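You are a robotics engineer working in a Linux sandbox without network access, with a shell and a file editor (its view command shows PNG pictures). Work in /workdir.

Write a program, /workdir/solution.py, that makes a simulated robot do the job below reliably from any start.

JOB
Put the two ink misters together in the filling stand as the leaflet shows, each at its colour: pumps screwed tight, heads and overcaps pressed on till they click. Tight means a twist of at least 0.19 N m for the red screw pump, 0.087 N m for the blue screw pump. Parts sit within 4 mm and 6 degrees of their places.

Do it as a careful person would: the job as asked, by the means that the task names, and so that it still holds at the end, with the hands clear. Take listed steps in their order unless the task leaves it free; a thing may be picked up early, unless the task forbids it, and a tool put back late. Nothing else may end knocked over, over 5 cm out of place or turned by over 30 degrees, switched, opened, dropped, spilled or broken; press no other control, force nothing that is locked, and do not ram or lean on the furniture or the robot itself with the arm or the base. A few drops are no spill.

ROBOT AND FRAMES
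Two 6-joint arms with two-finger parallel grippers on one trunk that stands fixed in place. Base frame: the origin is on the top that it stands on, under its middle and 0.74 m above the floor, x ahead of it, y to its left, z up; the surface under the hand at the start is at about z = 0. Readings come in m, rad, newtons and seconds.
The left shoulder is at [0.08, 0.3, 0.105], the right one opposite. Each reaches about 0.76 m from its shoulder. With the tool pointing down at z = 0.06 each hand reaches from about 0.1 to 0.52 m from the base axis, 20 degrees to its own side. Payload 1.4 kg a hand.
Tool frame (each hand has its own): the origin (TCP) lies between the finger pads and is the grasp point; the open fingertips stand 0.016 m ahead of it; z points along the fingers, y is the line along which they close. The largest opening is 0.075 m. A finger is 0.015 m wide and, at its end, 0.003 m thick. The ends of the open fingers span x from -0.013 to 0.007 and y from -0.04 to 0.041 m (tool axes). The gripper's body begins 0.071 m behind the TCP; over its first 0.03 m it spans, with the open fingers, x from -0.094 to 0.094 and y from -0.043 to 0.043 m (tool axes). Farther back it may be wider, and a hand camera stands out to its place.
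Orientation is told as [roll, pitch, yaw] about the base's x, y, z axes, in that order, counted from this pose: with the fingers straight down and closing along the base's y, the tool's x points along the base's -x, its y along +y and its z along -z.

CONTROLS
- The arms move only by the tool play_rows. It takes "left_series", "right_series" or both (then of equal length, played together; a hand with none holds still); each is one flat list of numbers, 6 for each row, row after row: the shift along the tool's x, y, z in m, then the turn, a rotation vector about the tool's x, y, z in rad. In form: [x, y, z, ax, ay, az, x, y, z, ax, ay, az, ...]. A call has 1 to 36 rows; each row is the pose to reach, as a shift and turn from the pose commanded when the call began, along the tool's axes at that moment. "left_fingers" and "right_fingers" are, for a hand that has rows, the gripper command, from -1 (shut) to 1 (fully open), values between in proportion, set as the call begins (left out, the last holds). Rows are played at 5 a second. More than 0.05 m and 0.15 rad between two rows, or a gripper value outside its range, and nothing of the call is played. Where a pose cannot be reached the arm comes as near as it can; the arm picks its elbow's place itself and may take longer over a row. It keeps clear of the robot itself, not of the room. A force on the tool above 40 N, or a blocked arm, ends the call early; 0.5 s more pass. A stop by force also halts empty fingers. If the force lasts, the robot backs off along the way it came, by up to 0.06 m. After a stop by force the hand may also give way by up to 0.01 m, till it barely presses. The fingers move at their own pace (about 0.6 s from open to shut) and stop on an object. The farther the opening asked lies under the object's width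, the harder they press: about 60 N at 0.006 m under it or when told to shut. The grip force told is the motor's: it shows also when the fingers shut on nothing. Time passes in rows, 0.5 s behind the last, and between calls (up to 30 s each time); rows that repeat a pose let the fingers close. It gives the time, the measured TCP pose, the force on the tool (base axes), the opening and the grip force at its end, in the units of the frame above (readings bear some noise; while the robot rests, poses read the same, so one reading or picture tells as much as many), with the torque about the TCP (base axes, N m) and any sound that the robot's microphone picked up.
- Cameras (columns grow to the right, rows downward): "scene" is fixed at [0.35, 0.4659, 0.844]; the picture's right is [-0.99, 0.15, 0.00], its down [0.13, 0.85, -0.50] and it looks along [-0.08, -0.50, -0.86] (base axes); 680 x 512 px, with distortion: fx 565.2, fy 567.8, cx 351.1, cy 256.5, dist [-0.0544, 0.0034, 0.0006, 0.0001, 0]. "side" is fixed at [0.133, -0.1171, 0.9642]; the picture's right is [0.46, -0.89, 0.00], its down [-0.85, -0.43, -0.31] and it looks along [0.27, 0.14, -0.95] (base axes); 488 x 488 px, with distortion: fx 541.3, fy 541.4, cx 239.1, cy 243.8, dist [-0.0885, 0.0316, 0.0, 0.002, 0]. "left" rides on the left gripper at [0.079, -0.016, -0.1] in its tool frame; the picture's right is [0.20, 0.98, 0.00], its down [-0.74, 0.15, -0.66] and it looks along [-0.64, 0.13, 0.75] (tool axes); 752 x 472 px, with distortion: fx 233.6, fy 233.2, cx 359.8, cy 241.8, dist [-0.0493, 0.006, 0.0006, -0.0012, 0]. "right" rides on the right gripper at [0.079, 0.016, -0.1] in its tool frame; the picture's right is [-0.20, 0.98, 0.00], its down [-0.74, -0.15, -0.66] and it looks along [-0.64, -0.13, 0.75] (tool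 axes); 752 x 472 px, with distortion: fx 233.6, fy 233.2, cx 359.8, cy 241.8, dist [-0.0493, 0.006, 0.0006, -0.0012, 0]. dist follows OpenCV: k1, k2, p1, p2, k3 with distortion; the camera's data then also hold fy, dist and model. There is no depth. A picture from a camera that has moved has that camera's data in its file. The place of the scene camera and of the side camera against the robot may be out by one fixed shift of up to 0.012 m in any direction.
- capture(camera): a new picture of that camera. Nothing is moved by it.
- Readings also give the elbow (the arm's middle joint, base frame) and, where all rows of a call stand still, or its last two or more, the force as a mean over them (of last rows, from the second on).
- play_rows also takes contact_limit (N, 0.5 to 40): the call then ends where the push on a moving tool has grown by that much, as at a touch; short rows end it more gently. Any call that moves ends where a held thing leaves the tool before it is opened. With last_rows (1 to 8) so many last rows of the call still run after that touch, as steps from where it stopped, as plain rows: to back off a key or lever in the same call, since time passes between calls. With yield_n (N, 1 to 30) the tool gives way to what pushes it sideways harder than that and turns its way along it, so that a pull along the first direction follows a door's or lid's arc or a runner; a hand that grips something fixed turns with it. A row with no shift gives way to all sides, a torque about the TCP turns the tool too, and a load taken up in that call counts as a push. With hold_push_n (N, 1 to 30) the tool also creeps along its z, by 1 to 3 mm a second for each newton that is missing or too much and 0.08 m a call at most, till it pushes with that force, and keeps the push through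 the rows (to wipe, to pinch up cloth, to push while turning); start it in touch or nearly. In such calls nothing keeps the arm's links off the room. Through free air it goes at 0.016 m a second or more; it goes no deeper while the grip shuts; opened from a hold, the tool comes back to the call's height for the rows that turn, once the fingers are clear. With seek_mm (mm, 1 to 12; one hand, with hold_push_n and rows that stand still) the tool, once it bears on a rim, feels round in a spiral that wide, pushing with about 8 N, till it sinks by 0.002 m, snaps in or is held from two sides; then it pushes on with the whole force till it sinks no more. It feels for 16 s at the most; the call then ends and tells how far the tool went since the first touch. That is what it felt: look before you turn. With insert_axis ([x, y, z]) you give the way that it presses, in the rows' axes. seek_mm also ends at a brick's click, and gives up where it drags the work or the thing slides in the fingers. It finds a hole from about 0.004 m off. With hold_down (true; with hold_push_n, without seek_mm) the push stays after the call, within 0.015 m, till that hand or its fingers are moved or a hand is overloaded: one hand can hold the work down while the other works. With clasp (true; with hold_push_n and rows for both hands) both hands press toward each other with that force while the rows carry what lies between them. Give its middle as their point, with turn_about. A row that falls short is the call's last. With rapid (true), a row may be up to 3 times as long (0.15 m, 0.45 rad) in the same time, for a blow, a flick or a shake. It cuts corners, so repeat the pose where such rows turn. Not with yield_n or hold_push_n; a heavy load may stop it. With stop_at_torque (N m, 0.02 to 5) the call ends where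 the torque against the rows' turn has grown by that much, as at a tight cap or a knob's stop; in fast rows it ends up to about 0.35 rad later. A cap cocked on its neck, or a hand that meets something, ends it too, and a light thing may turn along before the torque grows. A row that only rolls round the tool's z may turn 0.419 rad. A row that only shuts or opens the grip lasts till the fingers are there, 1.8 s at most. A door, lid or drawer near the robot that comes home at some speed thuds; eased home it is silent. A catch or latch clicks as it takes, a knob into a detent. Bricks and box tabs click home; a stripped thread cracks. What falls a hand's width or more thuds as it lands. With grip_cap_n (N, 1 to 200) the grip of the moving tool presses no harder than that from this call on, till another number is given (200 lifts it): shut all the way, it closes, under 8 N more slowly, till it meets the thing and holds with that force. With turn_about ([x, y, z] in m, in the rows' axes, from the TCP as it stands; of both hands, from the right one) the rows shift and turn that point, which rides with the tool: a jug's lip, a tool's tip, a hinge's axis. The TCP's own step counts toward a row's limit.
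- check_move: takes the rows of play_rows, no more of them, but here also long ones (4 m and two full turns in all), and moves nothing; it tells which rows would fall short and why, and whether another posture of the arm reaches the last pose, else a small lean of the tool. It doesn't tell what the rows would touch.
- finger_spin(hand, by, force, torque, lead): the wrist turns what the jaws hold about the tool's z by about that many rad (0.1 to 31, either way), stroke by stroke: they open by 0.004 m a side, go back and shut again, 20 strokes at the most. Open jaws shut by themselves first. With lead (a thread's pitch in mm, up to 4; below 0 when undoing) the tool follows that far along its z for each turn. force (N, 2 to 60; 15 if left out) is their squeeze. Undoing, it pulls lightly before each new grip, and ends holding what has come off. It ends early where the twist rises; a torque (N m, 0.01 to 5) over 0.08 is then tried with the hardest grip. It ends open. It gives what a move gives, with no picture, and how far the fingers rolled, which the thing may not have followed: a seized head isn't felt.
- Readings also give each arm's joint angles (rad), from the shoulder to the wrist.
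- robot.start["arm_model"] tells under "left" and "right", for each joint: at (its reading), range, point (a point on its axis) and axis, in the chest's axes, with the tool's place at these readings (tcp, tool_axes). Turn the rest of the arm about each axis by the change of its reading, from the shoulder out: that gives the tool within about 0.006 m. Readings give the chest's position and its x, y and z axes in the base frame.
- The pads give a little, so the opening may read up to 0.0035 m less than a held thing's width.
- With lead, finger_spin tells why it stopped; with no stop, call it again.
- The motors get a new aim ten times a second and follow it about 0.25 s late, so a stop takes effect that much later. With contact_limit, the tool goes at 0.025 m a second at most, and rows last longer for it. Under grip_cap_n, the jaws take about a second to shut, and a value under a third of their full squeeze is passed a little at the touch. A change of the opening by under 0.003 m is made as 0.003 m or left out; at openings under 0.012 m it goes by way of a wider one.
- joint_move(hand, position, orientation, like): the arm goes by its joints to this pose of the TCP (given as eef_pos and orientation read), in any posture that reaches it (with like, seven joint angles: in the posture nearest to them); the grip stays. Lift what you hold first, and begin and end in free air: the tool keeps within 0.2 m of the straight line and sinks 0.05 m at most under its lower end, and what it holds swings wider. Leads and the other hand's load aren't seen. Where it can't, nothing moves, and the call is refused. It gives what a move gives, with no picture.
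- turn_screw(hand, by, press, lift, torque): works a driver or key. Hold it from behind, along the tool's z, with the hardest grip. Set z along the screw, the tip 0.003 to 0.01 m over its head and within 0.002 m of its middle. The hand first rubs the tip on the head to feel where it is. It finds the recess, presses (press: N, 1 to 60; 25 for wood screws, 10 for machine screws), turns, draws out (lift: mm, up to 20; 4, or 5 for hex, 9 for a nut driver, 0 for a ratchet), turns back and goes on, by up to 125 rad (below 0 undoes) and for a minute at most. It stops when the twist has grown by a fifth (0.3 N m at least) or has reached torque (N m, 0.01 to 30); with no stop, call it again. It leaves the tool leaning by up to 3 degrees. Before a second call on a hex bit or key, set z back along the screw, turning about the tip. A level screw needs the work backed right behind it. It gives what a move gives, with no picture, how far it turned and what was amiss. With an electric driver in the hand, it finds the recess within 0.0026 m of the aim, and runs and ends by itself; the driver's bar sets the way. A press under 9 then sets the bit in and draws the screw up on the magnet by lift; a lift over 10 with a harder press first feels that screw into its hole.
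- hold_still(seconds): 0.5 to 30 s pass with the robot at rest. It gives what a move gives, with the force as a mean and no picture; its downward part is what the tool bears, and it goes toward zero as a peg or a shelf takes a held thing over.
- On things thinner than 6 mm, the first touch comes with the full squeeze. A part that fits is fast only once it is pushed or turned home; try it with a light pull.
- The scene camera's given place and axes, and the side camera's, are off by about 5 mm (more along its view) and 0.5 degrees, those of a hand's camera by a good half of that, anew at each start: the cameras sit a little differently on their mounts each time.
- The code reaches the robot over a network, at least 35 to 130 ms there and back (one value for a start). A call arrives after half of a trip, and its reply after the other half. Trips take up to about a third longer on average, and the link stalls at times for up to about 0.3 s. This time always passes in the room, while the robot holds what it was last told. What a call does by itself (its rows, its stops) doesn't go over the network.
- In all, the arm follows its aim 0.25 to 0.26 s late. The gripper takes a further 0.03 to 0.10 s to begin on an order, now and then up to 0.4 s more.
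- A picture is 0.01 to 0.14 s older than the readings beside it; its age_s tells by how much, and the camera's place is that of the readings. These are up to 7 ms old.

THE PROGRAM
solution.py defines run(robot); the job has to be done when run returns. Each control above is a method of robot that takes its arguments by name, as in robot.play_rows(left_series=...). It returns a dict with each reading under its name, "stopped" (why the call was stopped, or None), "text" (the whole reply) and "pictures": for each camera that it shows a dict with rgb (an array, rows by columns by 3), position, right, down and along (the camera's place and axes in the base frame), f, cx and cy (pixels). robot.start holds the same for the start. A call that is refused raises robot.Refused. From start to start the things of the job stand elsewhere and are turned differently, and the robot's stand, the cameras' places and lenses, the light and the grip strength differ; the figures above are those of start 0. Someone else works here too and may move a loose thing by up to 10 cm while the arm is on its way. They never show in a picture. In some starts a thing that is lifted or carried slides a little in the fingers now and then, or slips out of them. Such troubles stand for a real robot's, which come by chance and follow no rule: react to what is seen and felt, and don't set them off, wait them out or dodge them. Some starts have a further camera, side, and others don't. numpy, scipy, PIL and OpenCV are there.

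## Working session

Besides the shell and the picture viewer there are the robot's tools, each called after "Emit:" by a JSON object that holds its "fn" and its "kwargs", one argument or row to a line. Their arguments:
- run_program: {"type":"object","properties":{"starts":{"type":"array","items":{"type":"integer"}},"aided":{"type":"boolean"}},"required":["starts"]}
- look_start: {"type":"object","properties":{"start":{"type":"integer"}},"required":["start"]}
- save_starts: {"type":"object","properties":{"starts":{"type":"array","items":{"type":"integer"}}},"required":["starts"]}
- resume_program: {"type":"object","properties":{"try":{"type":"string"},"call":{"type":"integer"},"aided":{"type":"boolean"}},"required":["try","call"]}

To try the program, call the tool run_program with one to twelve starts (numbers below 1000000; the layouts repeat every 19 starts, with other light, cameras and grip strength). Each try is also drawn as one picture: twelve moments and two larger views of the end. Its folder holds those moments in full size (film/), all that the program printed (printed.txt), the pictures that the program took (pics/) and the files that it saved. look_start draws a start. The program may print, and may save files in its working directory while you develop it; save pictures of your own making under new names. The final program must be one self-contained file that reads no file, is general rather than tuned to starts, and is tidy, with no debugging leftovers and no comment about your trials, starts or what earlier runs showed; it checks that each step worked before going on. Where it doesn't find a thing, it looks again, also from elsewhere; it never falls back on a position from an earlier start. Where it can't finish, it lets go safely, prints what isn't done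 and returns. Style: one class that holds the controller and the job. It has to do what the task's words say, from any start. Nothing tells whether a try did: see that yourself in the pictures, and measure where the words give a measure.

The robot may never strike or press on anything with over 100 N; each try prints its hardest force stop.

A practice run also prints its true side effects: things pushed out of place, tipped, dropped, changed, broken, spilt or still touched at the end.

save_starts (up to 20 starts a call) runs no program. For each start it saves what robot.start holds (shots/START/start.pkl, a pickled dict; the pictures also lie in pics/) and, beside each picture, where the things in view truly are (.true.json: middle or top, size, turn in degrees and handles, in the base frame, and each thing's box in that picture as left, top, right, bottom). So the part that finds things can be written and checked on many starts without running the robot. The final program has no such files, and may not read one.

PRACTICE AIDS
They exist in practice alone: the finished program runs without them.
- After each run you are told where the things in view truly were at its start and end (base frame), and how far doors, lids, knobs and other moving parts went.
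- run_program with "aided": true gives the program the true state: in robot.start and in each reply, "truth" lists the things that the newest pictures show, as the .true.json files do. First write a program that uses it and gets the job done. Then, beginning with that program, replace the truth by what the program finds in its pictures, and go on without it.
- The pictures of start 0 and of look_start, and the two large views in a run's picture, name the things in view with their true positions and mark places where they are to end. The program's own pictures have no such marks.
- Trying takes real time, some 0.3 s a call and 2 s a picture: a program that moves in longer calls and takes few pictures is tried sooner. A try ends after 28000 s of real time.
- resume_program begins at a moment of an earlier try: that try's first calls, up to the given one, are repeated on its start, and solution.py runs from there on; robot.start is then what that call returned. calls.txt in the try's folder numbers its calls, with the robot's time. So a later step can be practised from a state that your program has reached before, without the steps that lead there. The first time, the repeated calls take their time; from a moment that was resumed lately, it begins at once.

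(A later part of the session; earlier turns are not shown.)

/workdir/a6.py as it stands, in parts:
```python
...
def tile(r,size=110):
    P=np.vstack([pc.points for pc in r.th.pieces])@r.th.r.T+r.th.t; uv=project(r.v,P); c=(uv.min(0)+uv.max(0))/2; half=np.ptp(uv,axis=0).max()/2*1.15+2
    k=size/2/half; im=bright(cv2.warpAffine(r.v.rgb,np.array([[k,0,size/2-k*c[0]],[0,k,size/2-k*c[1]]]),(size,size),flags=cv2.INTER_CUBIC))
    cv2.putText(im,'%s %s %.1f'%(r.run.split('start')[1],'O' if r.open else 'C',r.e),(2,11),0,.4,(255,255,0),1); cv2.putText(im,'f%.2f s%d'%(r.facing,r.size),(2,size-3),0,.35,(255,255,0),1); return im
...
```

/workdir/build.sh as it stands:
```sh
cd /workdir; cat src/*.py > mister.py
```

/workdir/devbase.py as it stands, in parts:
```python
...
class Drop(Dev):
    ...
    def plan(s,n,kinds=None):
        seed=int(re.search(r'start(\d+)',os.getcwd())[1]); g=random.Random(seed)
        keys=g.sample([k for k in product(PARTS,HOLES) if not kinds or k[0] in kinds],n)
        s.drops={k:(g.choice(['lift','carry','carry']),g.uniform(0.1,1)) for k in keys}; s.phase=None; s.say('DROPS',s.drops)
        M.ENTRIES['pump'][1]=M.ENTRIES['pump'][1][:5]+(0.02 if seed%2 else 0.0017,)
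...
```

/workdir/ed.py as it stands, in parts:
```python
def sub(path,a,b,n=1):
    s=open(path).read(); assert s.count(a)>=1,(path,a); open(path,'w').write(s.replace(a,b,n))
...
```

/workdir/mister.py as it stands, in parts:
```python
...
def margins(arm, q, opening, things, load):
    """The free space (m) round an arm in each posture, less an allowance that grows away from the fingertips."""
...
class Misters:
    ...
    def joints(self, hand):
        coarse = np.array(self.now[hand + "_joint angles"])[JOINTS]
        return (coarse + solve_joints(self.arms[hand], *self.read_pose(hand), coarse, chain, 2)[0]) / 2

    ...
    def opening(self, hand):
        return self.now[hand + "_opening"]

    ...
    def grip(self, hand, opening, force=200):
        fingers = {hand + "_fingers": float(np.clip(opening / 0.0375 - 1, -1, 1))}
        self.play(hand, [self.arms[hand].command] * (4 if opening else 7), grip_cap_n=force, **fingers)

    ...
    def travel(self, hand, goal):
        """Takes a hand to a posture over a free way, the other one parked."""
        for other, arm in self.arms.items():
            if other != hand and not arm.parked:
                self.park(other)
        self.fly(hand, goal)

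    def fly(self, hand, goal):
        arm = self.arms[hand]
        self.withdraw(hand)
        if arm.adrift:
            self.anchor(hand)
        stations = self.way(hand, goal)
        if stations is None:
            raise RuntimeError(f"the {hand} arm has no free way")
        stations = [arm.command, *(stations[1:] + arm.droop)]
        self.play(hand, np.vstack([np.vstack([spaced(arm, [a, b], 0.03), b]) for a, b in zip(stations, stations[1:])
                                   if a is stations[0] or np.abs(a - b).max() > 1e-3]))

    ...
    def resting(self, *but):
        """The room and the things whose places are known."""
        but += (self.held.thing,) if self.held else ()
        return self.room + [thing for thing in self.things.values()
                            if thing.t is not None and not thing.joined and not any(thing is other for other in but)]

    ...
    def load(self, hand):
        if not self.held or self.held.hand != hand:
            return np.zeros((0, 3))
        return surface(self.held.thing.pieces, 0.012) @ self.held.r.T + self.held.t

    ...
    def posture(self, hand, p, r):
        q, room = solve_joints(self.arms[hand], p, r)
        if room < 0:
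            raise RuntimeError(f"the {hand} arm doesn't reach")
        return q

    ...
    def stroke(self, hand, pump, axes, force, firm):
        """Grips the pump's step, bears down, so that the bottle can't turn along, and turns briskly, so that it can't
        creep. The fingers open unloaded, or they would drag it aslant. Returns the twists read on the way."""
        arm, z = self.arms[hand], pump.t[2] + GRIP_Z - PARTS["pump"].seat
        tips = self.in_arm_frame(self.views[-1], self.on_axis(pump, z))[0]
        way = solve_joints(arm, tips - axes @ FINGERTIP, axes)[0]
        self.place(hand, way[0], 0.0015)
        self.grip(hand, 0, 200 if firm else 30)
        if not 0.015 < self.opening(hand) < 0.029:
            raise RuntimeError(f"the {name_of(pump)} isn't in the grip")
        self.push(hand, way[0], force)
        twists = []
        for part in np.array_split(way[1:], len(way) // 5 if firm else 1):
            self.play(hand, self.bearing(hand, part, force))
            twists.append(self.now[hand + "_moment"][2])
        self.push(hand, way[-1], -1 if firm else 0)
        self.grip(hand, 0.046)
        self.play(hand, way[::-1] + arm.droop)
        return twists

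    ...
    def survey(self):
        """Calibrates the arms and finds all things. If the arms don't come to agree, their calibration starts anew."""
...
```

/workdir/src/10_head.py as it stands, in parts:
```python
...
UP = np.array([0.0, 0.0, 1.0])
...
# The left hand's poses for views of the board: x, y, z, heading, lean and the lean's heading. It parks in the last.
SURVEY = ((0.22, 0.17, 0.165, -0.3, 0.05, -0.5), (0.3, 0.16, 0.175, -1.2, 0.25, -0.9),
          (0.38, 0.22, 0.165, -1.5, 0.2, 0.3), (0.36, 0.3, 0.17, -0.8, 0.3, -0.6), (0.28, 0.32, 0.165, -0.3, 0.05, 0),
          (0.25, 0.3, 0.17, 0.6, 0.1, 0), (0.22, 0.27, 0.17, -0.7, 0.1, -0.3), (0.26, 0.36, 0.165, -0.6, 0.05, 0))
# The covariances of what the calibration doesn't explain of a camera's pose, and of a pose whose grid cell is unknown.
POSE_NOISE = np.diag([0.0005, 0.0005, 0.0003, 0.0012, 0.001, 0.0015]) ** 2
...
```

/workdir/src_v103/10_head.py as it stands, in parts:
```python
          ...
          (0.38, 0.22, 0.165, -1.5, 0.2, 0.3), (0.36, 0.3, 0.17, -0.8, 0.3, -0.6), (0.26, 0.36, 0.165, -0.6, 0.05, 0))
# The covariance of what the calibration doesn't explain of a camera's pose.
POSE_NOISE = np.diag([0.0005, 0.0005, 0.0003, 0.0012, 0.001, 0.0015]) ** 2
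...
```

```bash
cd /workdir && sed -n 400,670p src/50_control.py
```

```text
        hanging = [pump for pump in self.resting() if pump.kind == "pump" and pump.missed is None
                   and abs(pump.t[2] - RACK_Z) < 0.002 and pump.r[2, 2] > 0.99]
        if len(hanging) == 2:
            x, y, _ = hanging[1].t - hanging[0].t
            if abs(np.hypot(x, y) - np.linalg.norm(HOOKS["blue"] - HOOKS["red"])) > 0.008:
                return
            self.things.setdefault(("rack", None), make_thing("rack", None, np.zeros(3))).r = about(2, np.arctan2(y, x))
        rack = self.things.get(("rack", None))
        if rack and hanging:
            rack.t = np.mean([pump.t - rack.r @ HOOKS[pump.colour] for pump in hanging], 0) * [1, 1, 0] + MAT_Z * UP

    def refresh(self):
        for thing in list(self.things.values()):
            if thing.missed is not None and not thing.joined and not (self.held and self.held.thing is thing):
                self.find(thing)

    def tell_ends(self, part):
        """Makes the open end of a cap or head its foot, looking at its ends if the views so far don't tell."""
        length = PARTS[part.kind].length
        for attempt in range(4):
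            evidence = hollowness(part, [view for view in self.views if view.number >= part.since], self.resting(part))
            if abs(evidence) > 0.8 or attempt == 3:
                break
            axis = part.r[:, 2] * (np.sign(part.r[2, 2]) if abs(part.r[2, 2]) > 0.7 else (-1) ** attempt)
            self.follow(part, self.look_at(middle_of(part) + axis * (length / 2 + 0.002), unit(axis + 0.5 * UP)))
        if evidence < 0:
            part.t, part.r = part.t + part.r[:, 2] * length, part.r @ DOWN
        part.facing = True

    # ------------------------------------------------------------ picking and putting

    def open_spots(self, part):
        """An open spot of the board for each hand."""
        spots = self.room[1].t + list(product(np.arange(-0.11, 0.11, 0.02), np.arange(-0.34, 0.35, 0.02), [0.03]))
        openness = clearance(self.resting(part)[len(self.room):], spots, 0.07)
        return [spots[(openness - 0.15 * np.linalg.norm(spots[:, :2] - handy, axis=1)).argmax()]
                for handy in ((0.3, 0.16), (0.3, -0.16))]

    def grips(self, hand, posed, part, styles, limit=9.0):
        return rate_grips(self.arms[hand], posed, styles, self.obstacles(hand, part), limit)

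    def detours(self, part):
        """Poses to let go of the part in, each with the worth of the best grip that takes it on from there to its
        place. A head or cap that is upside down is let go of aslant, so that it falls on its side."""
        styles, spots, inverted, found = grip_styles(part.kind), self.open_spots(part), part.r[2, 2] < -0.5, []
        homes = {hand: self.grips(hand, self.home(part), part, styles).worth for hand in HANDS}
        rests = RESTS[part.kind][1:] if inverted or part.kind == "pump" else RESTS[part.kind]
        for spot, (tilt, _, _) in product(spots, rests):
            for spin in about(2, np.arange(12 if tilt else 1) * np.pi / 6):
                rest = laid(part, spot, spin @ about(1, tilt))
                onward = max((self.grips(hand, rest, part, styles, homes[hand]).worth - styles.awkward).max()
                             for hand in HANDS)
                found += [(laid(part, spot, spin @ about(1, tilt + slant)), max(onward, 0.05) - 0.2 * slant)
                          for slant in ((0, 0.25, 0.5) if inverted else (0,))]
        return found + [(moved(part, laid(part, spot, part.r).t + rise * UP, part.r), -0.5 - 30 * rise)
                        for spot, rise in product(spots, (0, 0.005, 0.012))]

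    def choose_grip(self, part):
        """A grip that also suits the part's place, or else a rest on the way. Grips that gave trouble count less."""
        styles = grip_styles(part.kind)
        picks = {hand: self.grips(hand, part, part, styles) for hand in HANDS}

        def options(posed, cost):
            for hand, pick in picks.items():
                worth = self.grips(hand, posed, part, styles, pick.worth).worth
                for k in np.flatnonzero(worth):
                    yield Record(merit=worth[k] - styles.awkward[k] - cost - 0.25 * part.tried.count((hand, k)),
                                 hand=hand, style=k, p=pick.p[k], r=pick.r[k], opening=pick.opening[k],
                                 width=styles.width[k])

        found = list(options(self.home(part), 0))
        if all(option.merit < 0.2 for option in found) and any(pick.worth.any() for pick in picks.values()):
            found += [option for rest, onward in self.detours(part) for option in options(rest, 0.9 - min(onward, 0.6))]
        distinct = {(option.hand, option.style): option for option in sorted(found, key=lambda option: option.merit)}
        return self.best_reached(distinct.values(), PARTS[part.kind].lift)

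    def choose_nudge(self, part):
        """A free way to push a part toward the open: the hand, the tool's pose behind the part, and its shift."""
        middle, things = middle_of(part), self.resting(part)[len(self.room):]
        cloud = surface([piece for piece in part.pieces if piece.edged], 0.008) @ part.r.T + part.t + 0.002 * UP
        ways = about(2, np.arange(24) * np.pi / 12)[:, 0]
        gaps = clearance(things, cloud + ways[:, None, None] * np.linspace(0, 0.04, 5)[:, None, None]).min(-1)
        ends = middle + 0.04 * ways
        merit = clearance(things, ends, 0.07) - [0.01 * part.tried.count(k) for k in range(len(ways))]
        merit -= 0.5 * np.linalg.norm(ends[:, None] - self.open_spots(part), axis=2).min(1)
        r = hand_pose(np.arange(12)[:, None, None] * np.pi / 6, np.array([[0.15], [0.45], [0.75]]),
                      np.arange(8) * np.pi / 4).reshape(-1, 3, 3)
        for k in sorted(np.flatnonzero(gaps.min(1) > min(gaps[0, 0], 0.0015) - 0.0005), key=lambda k: -merit[k]):
            tips = middle - ways[k] * (((middle - cloud) @ ways[k]).max() + 0.012)
            p, options = np.r_[tips[:2], lowest(part) + 0.006] - r[..., 2] * FINGERTIP[2], []
            for hand, arm in self.arms.items():
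                first, worth = rate(arm, p, r, 0, 0.04, self.obstacles(hand))
                for reach in (0.025, 0.05):
                    q, then = rate(arm, p + reach * ways[k], r, 0, 0.04, self.obstacles(hand, part), wanted=worth > 0)
                    worth = np.minimum(worth, then) * (np.abs(q - first).max(1) < 0.8)
                options.append((worth.max(), hand, worth.argmax()))
            worth, hand, pose = max(options)
            if worth > 0.4:
                part.tried.append(int(k))
                return hand, p[pose], r[pose], 0.05 * ways[k]
        raise RuntimeError(f"there is no room to get at the {name_of(part)}")

    def nudge(self, part):
        """Pushes a part that can't be gripped along its floor with the shut fingertips."""
        if part.kind not in SMALL and part.r[2, 2] > 0.9:
            raise RuntimeError(f"there is no room to grip the {name_of(part)}")
        hand, p, r, shift = self.choose_nudge(part)
        self.grip(hand, 0, 20)
        self.travel(hand, self.posture(hand, p + 0.04 * UP, r))
        self.arms[hand].low = p[2] + 0.04
        self.place(hand, self.posture(hand, p + 0.035 * UP, r))
        self.confirm(part, self.look(hand), part.t)
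        p, r = self.in_arm_frame(self.views[-1], p, r)
        part.missed = self.pictures + 1
        self.place(hand, self.posture(hand, p, r))
        self.glide(hand, p + shift, r, free=False)
        self.withdraw(hand)

    def in_arm_frame(self, view, p, r=np.eye(3)):
        """A pose seen in the view just taken, as the arm's joints would place it."""
        (p0, r0), (p1, r1) = view.tool, self.pose(view.hand)
        return p1 + r1 @ r0.T @ (p - p0), r1 @ r0.T @ r

    def posture(self, hand, p, r):
        q, room = solve_joints(self.arms[hand], p, r)
        if room < 0:
            raise RuntimeError(f"the {hand} arm doesn't reach")
        return q

    def pick(self, part):
        size, plan = PARTS[part.kind], self.choose_grip(part)
        if not plan:
            return self.nudge(part)
        hand, p, r, self.choice = plan.hand, plan.p, plan.r, (plan.hand, plan.style)
        arm, planned = self.arms[hand], moved(part, part.t, part.r)
        self.grip(hand, plan.opening)
        self.travel(hand, plan.q)
        top = max((piece.points @ part.r[2]).max() for piece in part.pieces) + part.t[2]
        for step in range(6):
            view = self.look(hand)
            self.confirm(part, view, planned.t, step < 2)
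            change = part.r @ planned.r.T
            goal = self.in_arm_frame(view, part.t + change @ (p - planned.t), change @ r)
            arm.low, miss = p[2] + size.lift, np.abs((goal[0] - self.pose(hand)[0]) @ r)
            if step == 0:
                self.place(hand, self.posture(hand, goal[0] + min(top + 0.024 - p[2], size.lift) * UP, goal[1]))
            elif (miss < np.array([0.0015, 0.0012, 0.001]) * (1 + step / 4)).all():
                break
            else:
                self.glide(hand, *goal)
        else:
            part.missed = view.number
            raise RuntimeError(f"the fingers don't come to the {name_of(part)}")
        self.grip(hand, 0, size.force)
        view = self.look(hand, free=False)
        fit, (p, r) = fit_thing(part, [view], self.around(part, view), resting_doubt(part, 0.001)), view.tool
        held = self.held = relative(fit, p, r)
        held.hand, held.thing, held.width, held.opening, held.rounds = hand, part, plan.width, plan.opening, 0
        held.patience = len(part.tried) + (-1 if aslant(part) else 1 if part.kind in SMALL else 5)
        self.check_grip()
        square_in_fingers(held)
        posed = carried(held, p, r)
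        fit = self.fit_held(posed, view, 1)
        held.seen, held.bias = relative(fit, view.t, view.r), relative(posed, fit.t, fit.r)
        self.take_up()

    def gripping(self):
        return -0.0045 < self.opening(self.held.hand) - self.held.width < 0.0025

    def check_grip(self):
        if not self.gripping():
            raise RuntimeError(f"the {name_of(self.held.thing)} isn't in the grip")

    def fit_held(self, posed, view, play):
        """The held part as a view shows it, given some play to slide down and to turn between the pads."""
        (p, r), axes = view.tool, np.kron(np.eye(2), view.tool[1])
        spread = np.array([0.0004, 0.0002, 0.0004, 0.004, 0.025, 0.004]) * [play, 1, play, 1, play, 1]
        doubt = axes @ np.diag(spread ** 2) @ axes.T + np.diag([0, 0, 0.003 * min(play, 1), 0, 0, 0]) ** 2
        doubt = pivoted(doubt, p + r[:, 2] * PARTS[posed.kind].depth - posed.t)
        return fit_thing(posed, [view], self.around(self.held.thing, view), doubt, WIDE if play >= 1 else (2,))

    def check_hold(self, view):
        """Looks whether the part has slid in the fingers. The view taken at the grip tells how such a fit errs. A small
        part has to have shifted in the picture, since blur alone can make it seem farther off."""
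        self.check_grip()
        held = self.held
        posed = carried(held.seen, view.t, view.r)
        best, believed = (self.fit_held(guess, view, 0.1) for guess in (posed, carried(held.bias, posed.t, posed.r)))
        needed = max(max(best.support, believed.support) + 0.06 + 3 / (best.expected + 1), 0.45)
        for slide, play in ((0, 1), (0.005, 3), (0.012, 3), (0.02, 3)):
            if needed < 0.8:
                fit = self.fit_held(moved(posed, posed.t - slide * UP, posed.r), view, play)
                shift = np.linalg.norm(project(view, middle_of(fit)) - project(view, middle_of(posed)))
                if fit.support > needed and (shift > 1.6 or fit.kind not in SMALL):
                    best, needed = fit, fit.support + 0.03
        held.seen, found = relative(best, view.t, view.r), relative(carried(held.bias, best.t, best.r), *view.tool)
        held.t, held.r = found.t, found.r

    def holds_down(self, kind):
        """Whether the held part is of a kind and down on its place."""
        part = carried(self.held, *self.pose(self.held.hand))
        return part.kind == kind and np.linalg.norm(part.t - self.home(part).t) < 0.008

    def tug(self):
        """Lifts the held pump a little. If its bottle comes along, the thread has caught; both are lowered again."""
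        hand, bottle = self.held.hand, self.base_of(self.held.thing)
        self.swing(hand, self.held.t, -0.008)
        view = self.look(hand, free=False)
        others, doubt = self.around(bottle, view), resting_doubt(bottle, 0.0004)
        resting, *lifted = (fit_thing(moved(bottle, bottle.t + rise * UP, bottle.r), [view], others, doubt)
                            for rise in (0, 0.005, 0.008))
        caught = favoured(resting, best_fit(lifted)) is not resting
        if caught:
            self.swing(hand, self.held.t, 0.009)
        return caught

    def take_up(self):
        """Draws the hand back with the held part. A bottle that is wedged in its hole is only set upright, and a pump
        that has caught its thread is left there."""
        hand, part = self.held.hand, self.held.thing
        if self.holds_down("bottle"):
            r = self.upright(hand)
            self.glide(hand, self.home(part).t + 0.002 * UP - r @ self.held.t, r, free=False)
            self.lose()
        elif self.holds_down("pump") and self.tug():
            self.release()
            part.t, part.r = self.home(part).t, np.eye(3)
        self.withdraw(hand)

    def upright(self, hand):
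        """The tool's axes, turned such that what it holds stands upright."""
        r = self.pose(hand)[1]
        return righting(r @ self.held.r[:, 2]) @ r if self.held else r

    def release(self):
        """Opens the fingers and notes where the part was let go of."""
        held, self.held = self.held, None
        part = carried(held, *self.pose(held.hand))
        held.thing.t, held.thing.r = part.t, part.r
        self.grip(held.hand, held.opening)
        self.withdraw(held.hand)

    def lose(self):
        """Lets go of the part where it has to be looked for afterwards."""
        part = self.held.thing
        part.missed, part.facing = self.pictures + 1, part.kind not in SMALL
        self.release()

    def stance_for(self, goals):
        """The best tool pose that brings the held part to one of some poses, each given with its worth."""
        held, options = self.held, []
        style = Record(p=-(held.t @ held.r)[None], r=held.r.T[None], width=np.array([held.width]))
        for posed, onward in goals:
            found = self.grips(held.hand, posed, held.thing, style)
            options += [Record(merit=min(worth, onward) + 0.1 * worth, hand=held.hand, p=p, r=r, opening=opening)
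                        for worth, p, r, opening in zip(found.worth, found.p, found.r, found.opening) if worth]
        return self.best_reached(options, PARTS[held.thing.kind].lift)

    def carry(self, stance):
        self.travel(stance.hand, stance.q)
        self.arms[stance.hand].low, self.held.opening = stance.p[2] + PARTS[self.held.thing.kind].lift, stance.opening

    def set_aside(self):
        """Puts the held part down on the board, so that it can be gripped in a better way."""
        hand, part = self.held.hand, self.held.thing
        stance = self.stance_for(self.detours(part))
        if not stance:
            raise RuntimeError(f"there is no room to put the {name_of(part)} down")
        self.carry(stance)
        self.check_hold(self.look(hand))
        self.place(hand, self.posture(hand, stance.p + 0.02 * UP, stance.r))
```

```bash
cd /workdir && cat src/20_view.py src/45_planning.py
```

```text
# ---------------------------------------------------------------- pictures

def white_balance(picture):
    """The gains that undo a hand camera's colour cast; it always has the gripper's grey body in view."""
    gains = GRIPPER_TONE / picture["rgb"][380:420, 300:420].mean((0, 1))
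    return gains / gains.mean()


def make_view(picture, gains):
    fx, fy = picture["f"], picture.get("fy", picture["f"])
    lens = np.array([[fx, 0, picture["cx"]], [0, fy, picture["cy"]], [0, 0, 1.0]])
    rgb = np.ascontiguousarray(np.minimum(picture["rgb"] * gains + 0.5, 255), np.uint8)
    return Record(rgb=rgb, smooth=blur(rgb, 0.7), t=np.array(picture["position"], float),
                  r=nearest_rotation(np.array([picture["right"], picture["down"], picture["along"]]).T),
                  lens=lens, dist=np.array(picture.get("dist", np.zeros(5)), float))


def to_pixels(view, c):
    z = np.maximum(c[..., 2], 1e-3)
    x, y = c[..., 0] / z, c[..., 1] / z
    k1, k2, p1, p2, k3 = view.dist
    s = np.minimum(x * x + y * y, 4.5)
    gain = 1 + s * (k1 + s * (k2 + s * k3))
    u = x * gain + 2 * p1 * x * y + p2 * (s + 2 * np.minimum(x * x, 4.5))
    v = y * gain + 2 * p2 * x * y + p1 * (s + 2 * np.minimum(y * y, 4.5))
    return np.stack([view.lens[0, 0] * u + view.lens[0, 2], view.lens[1, 1] * v + view.lens[1, 2]], -1)


def project(view, points):
    return to_pixels(view, (points - view.t) @ view.r)


def rays(view, pixels):
    """Directions of the lines of sight through pixels."""
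    pixels = np.asarray(pixels, float).reshape(-1, 1, 2)
    if not len(pixels):
        return np.zeros((0, 3))
    xy = cv2.undistortPointsIter(pixels, view.lens, view.dist, None, None, (3, 30, 1e-6))[:, 0]
    return unit(np.c_[xy, np.ones(len(xy))]) @ view.r.T


def at_height(view, directions, z):
    return view.t + directions * ((z - view.t[2]) / np.minimum(directions[:, 2], -1e-3))[:, None]


def sample(image, pixels):
    """The image's values at sub-pixel places, zero outside."""
    flat = np.clip(pixels.reshape(-1, 2), -9, 9999).astype(np.float32)
    padded = np.vstack([flat, np.zeros((1000 - len(flat) % 1000, 2), np.float32)]).reshape(-1, 1000, 2)
    values = cv2.remap(image, padded, None, cv2.INTER_LINEAR, borderMode=cv2.BORDER_CONSTANT)
    return values.reshape(-1, *image.shape[2:])[:len(flat)].reshape(pixels.shape[:-1] + image.shape[2:])


def blur(image, sigma):
    return cv2.GaussianBlur(image, (0, 0), sigma)


def grow(mask, pixels):
    return cv2.dilate(mask.astype(np.uint8), np.ones((2 * pixels + 1,) * 2, np.uint8)) > 0


# ---------------------------------------------------------------- the board's grid as a gauge

def grid_lines(view):
    """The strength of thin bright lines on plain grey ground, and where that ground is."""
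    rgb = view.rgb.astype(np.float32)
    tone = np.log(blur(rgb, 1.5) + 4)
    grey = np.log(rgb @ np.float32([0.3, 0.5, 0.2]) + 4)
    smooth = blur(grey, 1.5)
    plain = ((np.abs(tone[..., 0] - tone[..., 1] + 0.03) < 0.16) & (np.abs(tone[..., 2] - tone[..., 1] + 0.04) < 0.2)
             & (tone[..., 1] > 3.3) & (np.hypot(cv2.Sobel(smooth, -1, 1, 0), cv2.Sobel(smooth, -1, 0, 1)) < 0.24))
    plain = (~grow(~plain, 4)).astype(np.float32)
    plain[:3], plain[-3:], plain[:, :3], plain[:, -3:] = 0, 0, 0, 0
    return (blur(grey, 0.8) - blur(grey, 2.5)) * plain, plain


def search_grid(view, lines, plain, span, yaw_span):
    """Turns and lifts the view till the lines it sees are evenly spaced, then shifts it onto the nearest ones."""
    noise = np.sqrt(blur(lines ** 2, 15) / np.maximum(blur(plain, 15), 0.05))
    directions = rays(view, np.argwhere((lines > 1.6 * noise) & (plain > 0))[:, ::-1])
    directions = directions[np.linalg.norm(at_height(view, directions, MAT_Z) - view.t, axis=1) < 0.4]
    if len(directions) < 200:
        return 0.0
    directions = directions[::len(directions) // 2000 + 1].astype(np.float32)

    def waves(tries):
        d = (about(2, tries[:, 2]) @ turn(tries[:, :3] * [1, 1, 0])).astype(np.float32) @ directions.T
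        scale = ((MAT_Z - view.t[2]) * (1 + tries[:, 3]) * 2 * np.pi / GRID).astype(np.float32)
        phase = d[:, :2] / np.minimum(d[:, 2:], -1e-3) * scale[:, None, None]
        return np.cos(phase).mean(2) + 1j * np.sin(phase).mean(2)

    def best_of(tries):
        found = np.concatenate([waves(tries[i:i + 200]) for i in range(0, len(tries), 200)])
        k = np.sqrt(np.abs(found)).sum(1).argmax()
        return tries[k], found[k]

    tilts, yaws = (np.arange(-np.ceil(s / 0.025), np.ceil(s / 0.025) + 1) * 0.025 for s in (span, yaw_span))
    best, wave = best_of(np.array(np.meshgrid(tilts, tilts, yaws, [-0.04, 0, 0.04])).reshape(4, -1).T)
    for step in (0.012, 0.012, 0.006, 0.006, 0.003):
        best, wave = best_of(best + np.array(np.meshgrid(*[[-step, 0, step]] * 4)).reshape(4, -1).T)
    view.r = about(2, best[2]) @ turn(best[:3] * [1, 1, 0]) @ view.r
    view.t = view.t + np.r_[wrap(-np.angle(wave) * GRID / 2 / np.pi - view.t[:2], GRID), (view.t[2] - MAT_Z) * best[3]]
    return np.abs(wave).min() * np.sqrt(len(directions))


def fit_grid(view, lines, plain, spread):
    """Refines the view's pose on the grid's lines. Returns the information matrix, or None if too few are seen."""
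    nodes = np.array(np.meshgrid(np.arange(-19, 20), np.arange(-19, 20), [0])).reshape(3, -1).T
    nodes = (nodes + np.round(view.t / GRID) * [1, 1, 0]) * GRID + MAT_Z * UP
    ways = np.repeat(np.eye(3)[:2], len(nodes), 0)
    middles = np.vstack([nodes, nodes]) + ways * GRID / 2
    seen = ((sample(plain, project(view, middles)) > 0.5) & ((middles - view.t) @ view.r[:, 2] > 0.03)
            & (np.linalg.norm(middles - view.t, axis=1) < 0.45))
    middles, ways = middles[seen], ways[seen]
    if len(middles) < 12:
        return None
    t0, r0, stiffness = view.t, view.r, np.linalg.inv(spread)
    for reach in (5, 3, 2):
        along = project(view, middles[:, None] + ways[:, None] * np.linspace(-0.009, 0.009, 19)[:, None])
        length = np.linalg.norm(along[:, -1] - along[:, 0], axis=1)
        normals = unit(along[:, -1] - along[:, 0])[:, ::-1] * [-1, 1]
        offsets = np.arange(-reach - 0.5, reach + 0.51, 0.5)
        probes = along[:, :, None] + normals[:, None, None] * offsets[:, None]
        profile = sample(lines, probes).mean(1)
        k = profile[:, 1:-1].argmax(1) + 1
        before, peak, after = (profile[np.arange(len(k)), k + i] for i in (-1, 0, 1))
        found = offsets[k] + np.clip((before - after) / np.minimum(before - 2 * peak + after, -1e-9), -2, 2) / 4
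        target = (along[:, 9] * normals).sum(1) + found
        good = (peak > 0.003) & (peak >= before) & (peak >= after) & (length > 7)
        good &= sample(plain, probes).mean((1, 2)) > 0.7
        trust = good * np.clip(peak / 0.012, 0, 1) ** 2 * np.clip(length / 20, 0, 1) / 0.35 ** 2
        for _ in range(4):
            c = (middles - view.t) @ view.r
            pixels = to_pixels(view, c)
            miss = target - (pixels * normals).sum(1)
            slope = np.stack([((to_pixels(view, c + 1e-5 * e) - pixels) * normals).sum(1) / 1e-5
                              for e in np.eye(3)], 1) @ view.r.T
            j = np.c_[-slope, np.cross(slope, middles - view.t)]
            weights = trust / (1 + (4 * miss / reach) ** 2) ** 2
            information = j.T @ (j * weights[:, None])
            drift = np.r_[view.t - t0, turn_of(view.r @ r0.T)]
            step = np.linalg.solve(information + stiffness, j.T @ (weights * miss) - stiffness @ drift)
            view.t, view.r = view.t + step[:3], turn(step[3:]) @ view.r
    if (good & (np.abs(miss) < 0.6)).sum() < max(12, 0.62 * good.sum()):
        view.t, view.r = t0, r0
        return None
    return information


def camera_pose(arm, shot):
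    """Where a hand's camera truly is for the joint readings of a shot, and how that depends on the arm's errors."""
    e = arm.errors
    p, r, points, axes = true_chain(arm, shot.q, shot.play)
    t = p + apply(r, shot.mount_t + e[30:33])
    joints = jacobian(t, points, axes)
    j = np.zeros(np.shape(t)[:-1] + (6, 36))
    j[..., :6] = np.eye(6)
    j[..., :3, 3:6] = -np.cross(np.eye(3), (t - e[:3])[..., None, :])
    for k, factor in enumerate((np.ones(6), gravity_torques(arm, shot.q), shot.play, shot.q - arm.at)):
        j[..., 6 * k + 6:6 * k + 12] = joints * factor[..., None, :]
    j[..., :3, 30:33] = j[..., 3:, 33:] = r
    return t, r @ turn(e[33:]) @ shot.mount_r, j


def shot_misses(arm):
    """How far the arm's shots lie from its calibration, how that depends on its errors, and their covariances."""
    shots = Record(**{key: np.array([vars(shot)[key] for shot in arm.shots]) for key in vars(arm.shots[0])})
    t, r, j = camera_pose(arm, shots)
    noise = np.linalg.inv(shots.information + np.eye(6)) + POSE_NOISE
    return np.c_[shots.t - t, turn_of(shots.r @ inverse(r))], j, noise


def recount(arm):
    """While little is known of an arm, its shots may be set onto wrong cells. Moves them onto those that agree best."""
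    miss, j, noise = shot_misses(arm)
    miss, j = miss + j @ (arm.errors - ERROR_MEAN), np.vstack(j) * ERROR_SPREAD
    whiten = np.linalg.inv(np.linalg.cholesky(j @ j.T + block_diag(*noise)))
    shifts = np.zeros((1, *miss.shape))
    for k in range(1, len(miss)):
        shifts = np.repeat(shifts, 9, 0)
        shifts[:, k, :2] = np.resize(list(product((0, -GRID, GRID), repeat=2)), (len(shifts), 2))
        costs = np.square((miss + shifts).reshape(len(shifts), -1) @ whiten[:6 * k + 6].T).sum(1)
        shifts = shifts[costs.argsort()[:40]]
    arm.errors = ERROR_MEAN + ERROR_SPREAD * ((whiten @ j).T @ whiten @ (miss + shifts[0]).ravel())
    for shot, shift in zip(arm.shots, shifts[0]):
        shot.t = shot.t + shift[:3]


def calibrate(arm, rounds=3):
    """Fits the arm's errors to all its shots. The frame of the job is that of the board's grid."""
    for _ in range(rounds):
        miss, j, noise = shot_misses(arm)
        weights = np.linalg.inv(noise)
        trust = weights / (1 + (miss * apply(weights, miss)).sum(1) / 40)[:, None, None]
        arm.spread = np.linalg.inv((inverse(j) @ trust @ j).sum(0) + np.diag(ERROR_SPREAD ** -2))
        arm.errors = arm.errors + arm.spread @ (apply(inverse(j) @ trust, miss).sum(0)
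                                                - (arm.errors - ERROR_MEAN) / ERROR_SPREAD ** 2)


def gauge(view, spread):
    """Sets the view's pose by the grid, given its covariance. Returns the information matrix, or None."""
    t, r, doubt = view.t, view.r, np.sqrt(np.diag(spread))
    lines, plain = grid_lines(view)
    information = fit_grid(view, lines, plain, spread) if doubt[:3].max() < 0.003 else None
    if information is None and search_grid(view, lines, plain, 2.5 * doubt[3:5].max(), min(2.5 * doubt[5], 0.78)) > 6:
        information = fit_grid(view, lines, plain, spread + 25 * POSE_NOISE)
    if information is not None:
        miss = np.r_[view.t - t, turn_of(view.r @ r.T)]
        if miss @ np.linalg.solve(spread + np.linalg.inv(information + np.eye(6)), miss) < 40:
            return information
    view.t, view.r = t, r
    return None


# ---------------------------------------------------------------- grips and free space

def surface(pieces, spacing):
    """Points spread over the pieces' corners, edges and faces."""
    clouds = []
    for piece in pieces:
        n = int(2 * piece.radius / spacing) + 1
        weights = np.array(sorted(((i, j, n - i - j) for i in range(n + 1) for j in range(n + 1 - i)), key=min)) / n
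        points = np.einsum("wk,tkc->wtc", weights, piece.points[ConvexHull(piece.points).simplices]).reshape(-1, 3)
        clouds += [piece.points, points[np.unique(np.round(points / spacing), axis=0, return_index=True)[1]]]
    return np.vstack(clouds)


FINGER_CLOUD = np.vstack([surface(SHAPES["finger"][:1], 0.006), surface(SHAPES["finger"][1:], 0.02)])
HAND_CLOUD = surface(SHAPES["hand"], 0.022)
SPINS = about(2, np.radians(np.arange(0, 360, 10)))
FINGERTIP, CORNER = np.array([0.004, 0.0, 0.016]), np.array([0.007, 0.0, 0.016])


def margins(arm, q, opening, things, load):
    """The free space (m) round an arm in each posture, less an allowance that grows away from the fingertips."""
    p, r, joints, _ = true_chain(arm, q)
    finger = FINGER_CLOUD + np.reshape(opening, (-1, 1, 1)) * [0, 0.5, 0] + np.zeros((len(q), 1, 1))
    rest = np.vstack([HAND_CLOUD, load]) + np.zeros((len(q), 1, 1))
    cloud = np.concatenate([rest, finger, finger * [1, -1, 1]], 1)
    points = cloud @ inverse(r) + p[:, None]
    gaps = clearance(things, points + 0.0025 * UP) - 0.04 * np.linalg.norm((cloud - FINGERTIP)[..., ::2], axis=-1)
    forearm = joints[:, 2:3] + (joints[:, 3:4] - joints[:, 2:3]) * np.linspace(0.2, 1, 7)[:, None]
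    links = clearance(things, np.concatenate([forearm, joints[:, 4:]], 1), 0.08) - 0.045
    upper, body = joints[:, 2:3] - joints[:, 1:2], points[:, :len(HAND_CLOUD)] - joints[:, 1:2]
    nearest = np.clip((body * upper).sum(-1, keepdims=True) / (upper ** 2).sum(-1, keepdims=True), 0, 1) * upper
    return np.concatenate([gaps, links, np.linalg.norm(body - nearest, axis=-1) - 0.045], 1).min(1)


def rate(arm, p, r, opening, lift, things, load=np.zeros((0, 3)), wanted=True):
    """Joint angles for tool poses, and their worth (about 1 at best, below 0.25 useless): room in the joints and
    round the hand, on the way down from lift above."""
    shape = r.shape[:-2]
    p, r = np.broadcast_to(p, shape + (3,)).reshape(-1, 3), r.reshape(-1, 3, 3)
    opening = np.broadcast_to(opening, shape).ravel()
    q, room, space = np.zeros((2, len(p), 6)), np.full(len(p), -1.0), np.full(len(p), 0.03)
    k = np.flatnonzero(np.ravel(wanted) & (r[:, 2, 2] < -0.12) & (np.linalg.norm(p - arm.points[1], axis=1) < 0.75))
    if len(k):
        q[:, k], rooms = solve_joints(arm, p[k] + np.array([0, lift])[:, None, None] * UP, r[k])
        room[k] = np.where(np.abs(q[0, k] - q[1, k]).max(1) < 1, rooms.min(0), -1)
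    for part in (0, 0.25, 0.6, 1) if lift else (0,):
        k = np.flatnonzero((room > 0.05) & (space > 0.002))
        if len(k):
            between = q[0, k] + (q[1, k] - q[0, k]) * part
            space[k] = np.minimum(space[k], margins(arm, between, opening[k], things, load))
    worth = np.minimum(np.minimum(space / 0.008, room / 0.2), 1)
    worth = np.where(worth > 0.25, worth + 0.1 * np.minimum(space / 0.02, 1) + 0.1 * np.minimum(room / 0.6, 1), 0)
    return q[0].reshape(shape + (6,)), worth.reshape(shape)


def grip_styles(kind):
    """Tool poses on a part, in its frame: from the side at every pitch, and for the small parts also by their two ends
    and off the middle of the pads."""
    part = PARTS[kind]
    small = kind in SMALL
    pitches = np.radians(np.arange(-170, 181, 10))
    r = np.concatenate([hand_pose(0 * pitches, pitches), about(0, [-np.pi / 2, np.pi / 2][:2 * small]) @ DOWN])
    by_ends = np.arange(len(r)) >= len(pitches)
    p = np.where(by_ends, part.length / 2, part.height)[:, None] * UP - r[..., 2] * part.depth
    awkward = np.r_[0.2 * np.abs(pitches - 0.3), [0.2] * 2 * small]
    shifts = (0, -0.003, 0.003) if kind == "head" else (0,)
    return Record(p=np.vstack([p + shift * r[..., 0] for shift in shifts]), r=np.vstack([r] * len(shifts)),
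                  width=np.tile(np.where(by_ends, part.length, part.width), len(shifts)),
                  awkward=np.concatenate([awkward + 100 * abs(shift) for shift in shifts]))


def rate_grips(arm, thing, styles, things, limit):
    """For each style of grip, its best turn about the part's axis: worth (up to limit), tool pose and opening."""
    frames = thing.r @ SPINS
    p, r = thing.t + apply(frames, styles.p[:, None]), frames @ styles.r[:, None]
    rows, skew = np.arange(len(p)), np.abs(r[..., 2, 1])
    best = Record(worth=np.zeros(len(p)), p=p[:, 0], r=r[:, 0], opening=styles.width)
    for gap, share in ((0.008, 1.2), (0.004, 0.66)):
        opening, most = styles.width + 2 * gap, np.minimum(limit, share)
        worth = rate(arm, p, r, opening[:, None], PARTS[thing.kind].lift, things,
                     wanted=(skew < 0.37) & (best.worth < most)[:, None])[1] * (1 - 0.5 * skew)
        k = worth.argmax(1)
        found = Record(worth=np.minimum(worth[rows, k], most), p=p[rows, k], r=r[rows, k], opening=opening)
        better = found.worth > best.worth
        for key, values in vars(found).items():
            values[~better] = vars(best)[key][~better]
        best = found
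    return best


def raised(arm, q, z):
    """A posture with the tool lifted to z, leaning outward as far as the wrist needs it."""
    p, r = true_chain(arm, q)[:2]
    if p[2] >= z:
        return q
    outward = unit((p - arm.points[0]) * [1, 1, 0])
    leans = turn(np.cross(outward, UP) * np.arange(0, 1.01, 0.1)[:, None])
    postures, room = solve_joints(arm, np.r_[p[:2], z], leans @ r, np.tile(q, (len(leans), 1)))
    return postures[(room > 0.04).argmax()] if (room > 0.04).any() else None


def spaced(arm, stations, step):
    """Postures along a way through joint stations, the tool at most step (m) and a matching turn apart."""
    blend = np.linspace(0, 1, 11)[1:, None]
    dense = np.vstack([stations[0]] + [a + (b - a) * blend for a, b in zip(stations, stations[1:])])
    p, r = chain(arm, dense)[:2]
    lengths = np.maximum(np.linalg.norm(np.diff(p, axis=0), axis=1) / step,
                         np.linalg.norm(turn_of(r[1:] @ inverse(r[:-1])), axis=1) / min(0.12, 6 * step))
    marks = np.r_[0, np.cumsum(lengths + 1e-9)]
    wanted = np.linspace(0, marks[-1], int(marks[-1]) + 2)[1:]
    return np.stack([np.interp(wanted, marks, dense[:, i]) for i in range(6)], 1)


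def route(arm, start, goal, opening, things, load):
    """Joint stations of a free way, up, across and down, or None."""
    ends = true_chain(arm, np.array([start, goal]))[0]
    at_ends = np.minimum(margins(arm, np.array([start, goal]), opening, things, load), 0.018)
    best, best_spare = None, -0.012
    for detour, z in product((False, True), (0.14, 0.17, 0.2, 0.23, 0.26, 0.3)):
        tops = [raised(arm, q, z) for q in (start, goal)]
        if any(q is None for q in tops):
            continue
        middle = [(tops[0] + tops[1]) / 2 + [0, -0.25, 0, 0, 0, 0]] * detour
        stations = np.array([start, tops[0], *middle, tops[1], goal])
        way = spaced(arm, stations, 0.012)
        away = np.linalg.norm(true_chain(arm, way)[0][:, None] - ends, axis=-1)
        needed = np.minimum((at_ends + 0.1 * away).min(1), 0.018) - 0.002
        spare = (margins(arm, way, opening, things, load) - needed).min()
        if spare > best_spare and ((way > arm.limits[:, 0]) & (way < arm.limits[:, 1])).all():
            best, best_spare = stations, spare
        if best_spare >= 0:
            break
    return best
```

```bash
cd /workdir && cat ed.py && cat > /tmp/e1.py <<'EOF'
from ed import *
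import re
new=open(H).read(); old=open('src_v103/10_head.py').read()
a=new[new.index('SURVEY = '):new.index('# The covariances of what')]
b=old[old.index('SURVEY = '):old.index('# The covariance of what')]
sub(H,a,b)
sub(C,'''    def fly(self, hand, goal):
''','''    def approach(self, hand, goal, opening):
        """Sets the empty fingers to an opening where they are free to move, and takes the hand to a posture."""
        openings, q = np.linspace(self.opening(hand), opening, 12), np.tile(self.joints(hand), (12, 1))
        if margins(self.arms[hand], q, openings, self.resting(), self.load(hand)).min() < 0.005:
            self.travel(hand, self.arms[hand].survey[-1])
        self.grip(hand, opening, 200 if opening else 20)
        if abs(self.opening(hand) - opening) > 0.006:
            self.grip(hand, openings[0])
            raise RuntimeError(f"the {hand} fingers aren't free")
        self.travel(hand, goal)

    def fly(self, hand, goal):
''')
sub(C,'''        self.grip(hand, 0, 20)
        self.travel(hand, self.posture(hand, p + 0.04 * UP, r))
''','''        self.approach(hand, self.posture(hand, p + 0.04 * UP, r), 0)
''')
sub(C,'''        self.grip(hand, plan.opening)
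        self.travel(hand, plan.q)
''','''        self.approach(hand, plan.q, plan.opening)
''')
sub(C,'''        self.grip(hand, 0, 20)
        self.travel(hand, stance.q)
''','''        self.approach(hand, stance.q, 0)
''')
sub(C,'''        self.grip(hand, 0.046)
        self.travel(hand, plan.q)
''','''        self.approach(hand, plan.q, 0.046)
''')
EOF
sh py /tmp/e1.py && sh build.sh && awk 'length>120' mister.py | wc -l; ls runs | tail -20; head -30 runs/104_start95/calls.txt | cut -c1-200; cat fresh.sh; cat /tmp/survey_only.py | tail -50
```

```text
def sub(path,a,b,n=1):
    s=open(path).read(); assert s.count(a)>=1,(path,a); open(path,'w').write(s.replace(a,b,n))
def between(path,a,b,new):
    s=open(path).read(); i=s.index(a); j=s.index(b,i) if b else len(s); open(path,'w').write(s[:i]+new+s[j:])
H,V,S,E,P,C=['/workdir/src/'+n for n in ('10_head.py','20_view.py','30_shapes.py','40_seeing.py','45_planning.py','50_control.py')]
0
103_start87
103_start88
103_start89
103_start90
104_start91
104_start92
104_start93
104_start94
104_start95
106_start88
107_start2007
107_start2026
107_start2045
107_start2064
107_start2083
107_start2102
107_start2121
107_start2140
107_start2159
107_start2178
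1 1.4 s play_rows
2 2.8 s play_rows
3 3.7 s joint_move
4 6.1 s play_rows
5 6.9 s joint_move
6 8.7 s play_rows
7 8.8 s capture
8 11.9 s play_rows
9 12.0 s capture
10 15.5 s play_rows
11 15.6 s capture
12 17.7 s play_rows
13 17.8 s capture
14 20.7 s play_rows
15 20.8 s capture
16 22.9 s play_rows
17 23.0 s capture
18 25.6 s play_rows
19 25.8 s capture
20 27.8 s play_rows
21 27.9 s capture
22 29.5 s play_rows
23 31.3 s play_rows
24 31.4 s capture
25 34.5 s play_rows
26 34.6 s capture
27 38.1 s play_rows
28 38.2 s capture
29 40.3 s play_rows
30 40.4 s capture
cat > /workdir/solution.py <<F
import sys; sys.path.insert(0,'/workdir')
from devbase import *
def run(robot):
    s=Dev(robot); s.patience=${1:-2}; go(s)
F
import sys; sys.path.insert(0,'/workdir')
from devbase import *
def run(robot):
    s=Dev(robot)
    try: s.survey()
    except RuntimeError as e: print(e)
    s.checkpoint()
    print('sweeps',s.sweeps,'pics',s.pictures,''.join('.' if v.slack<1 else '!' for v in s.views))
```

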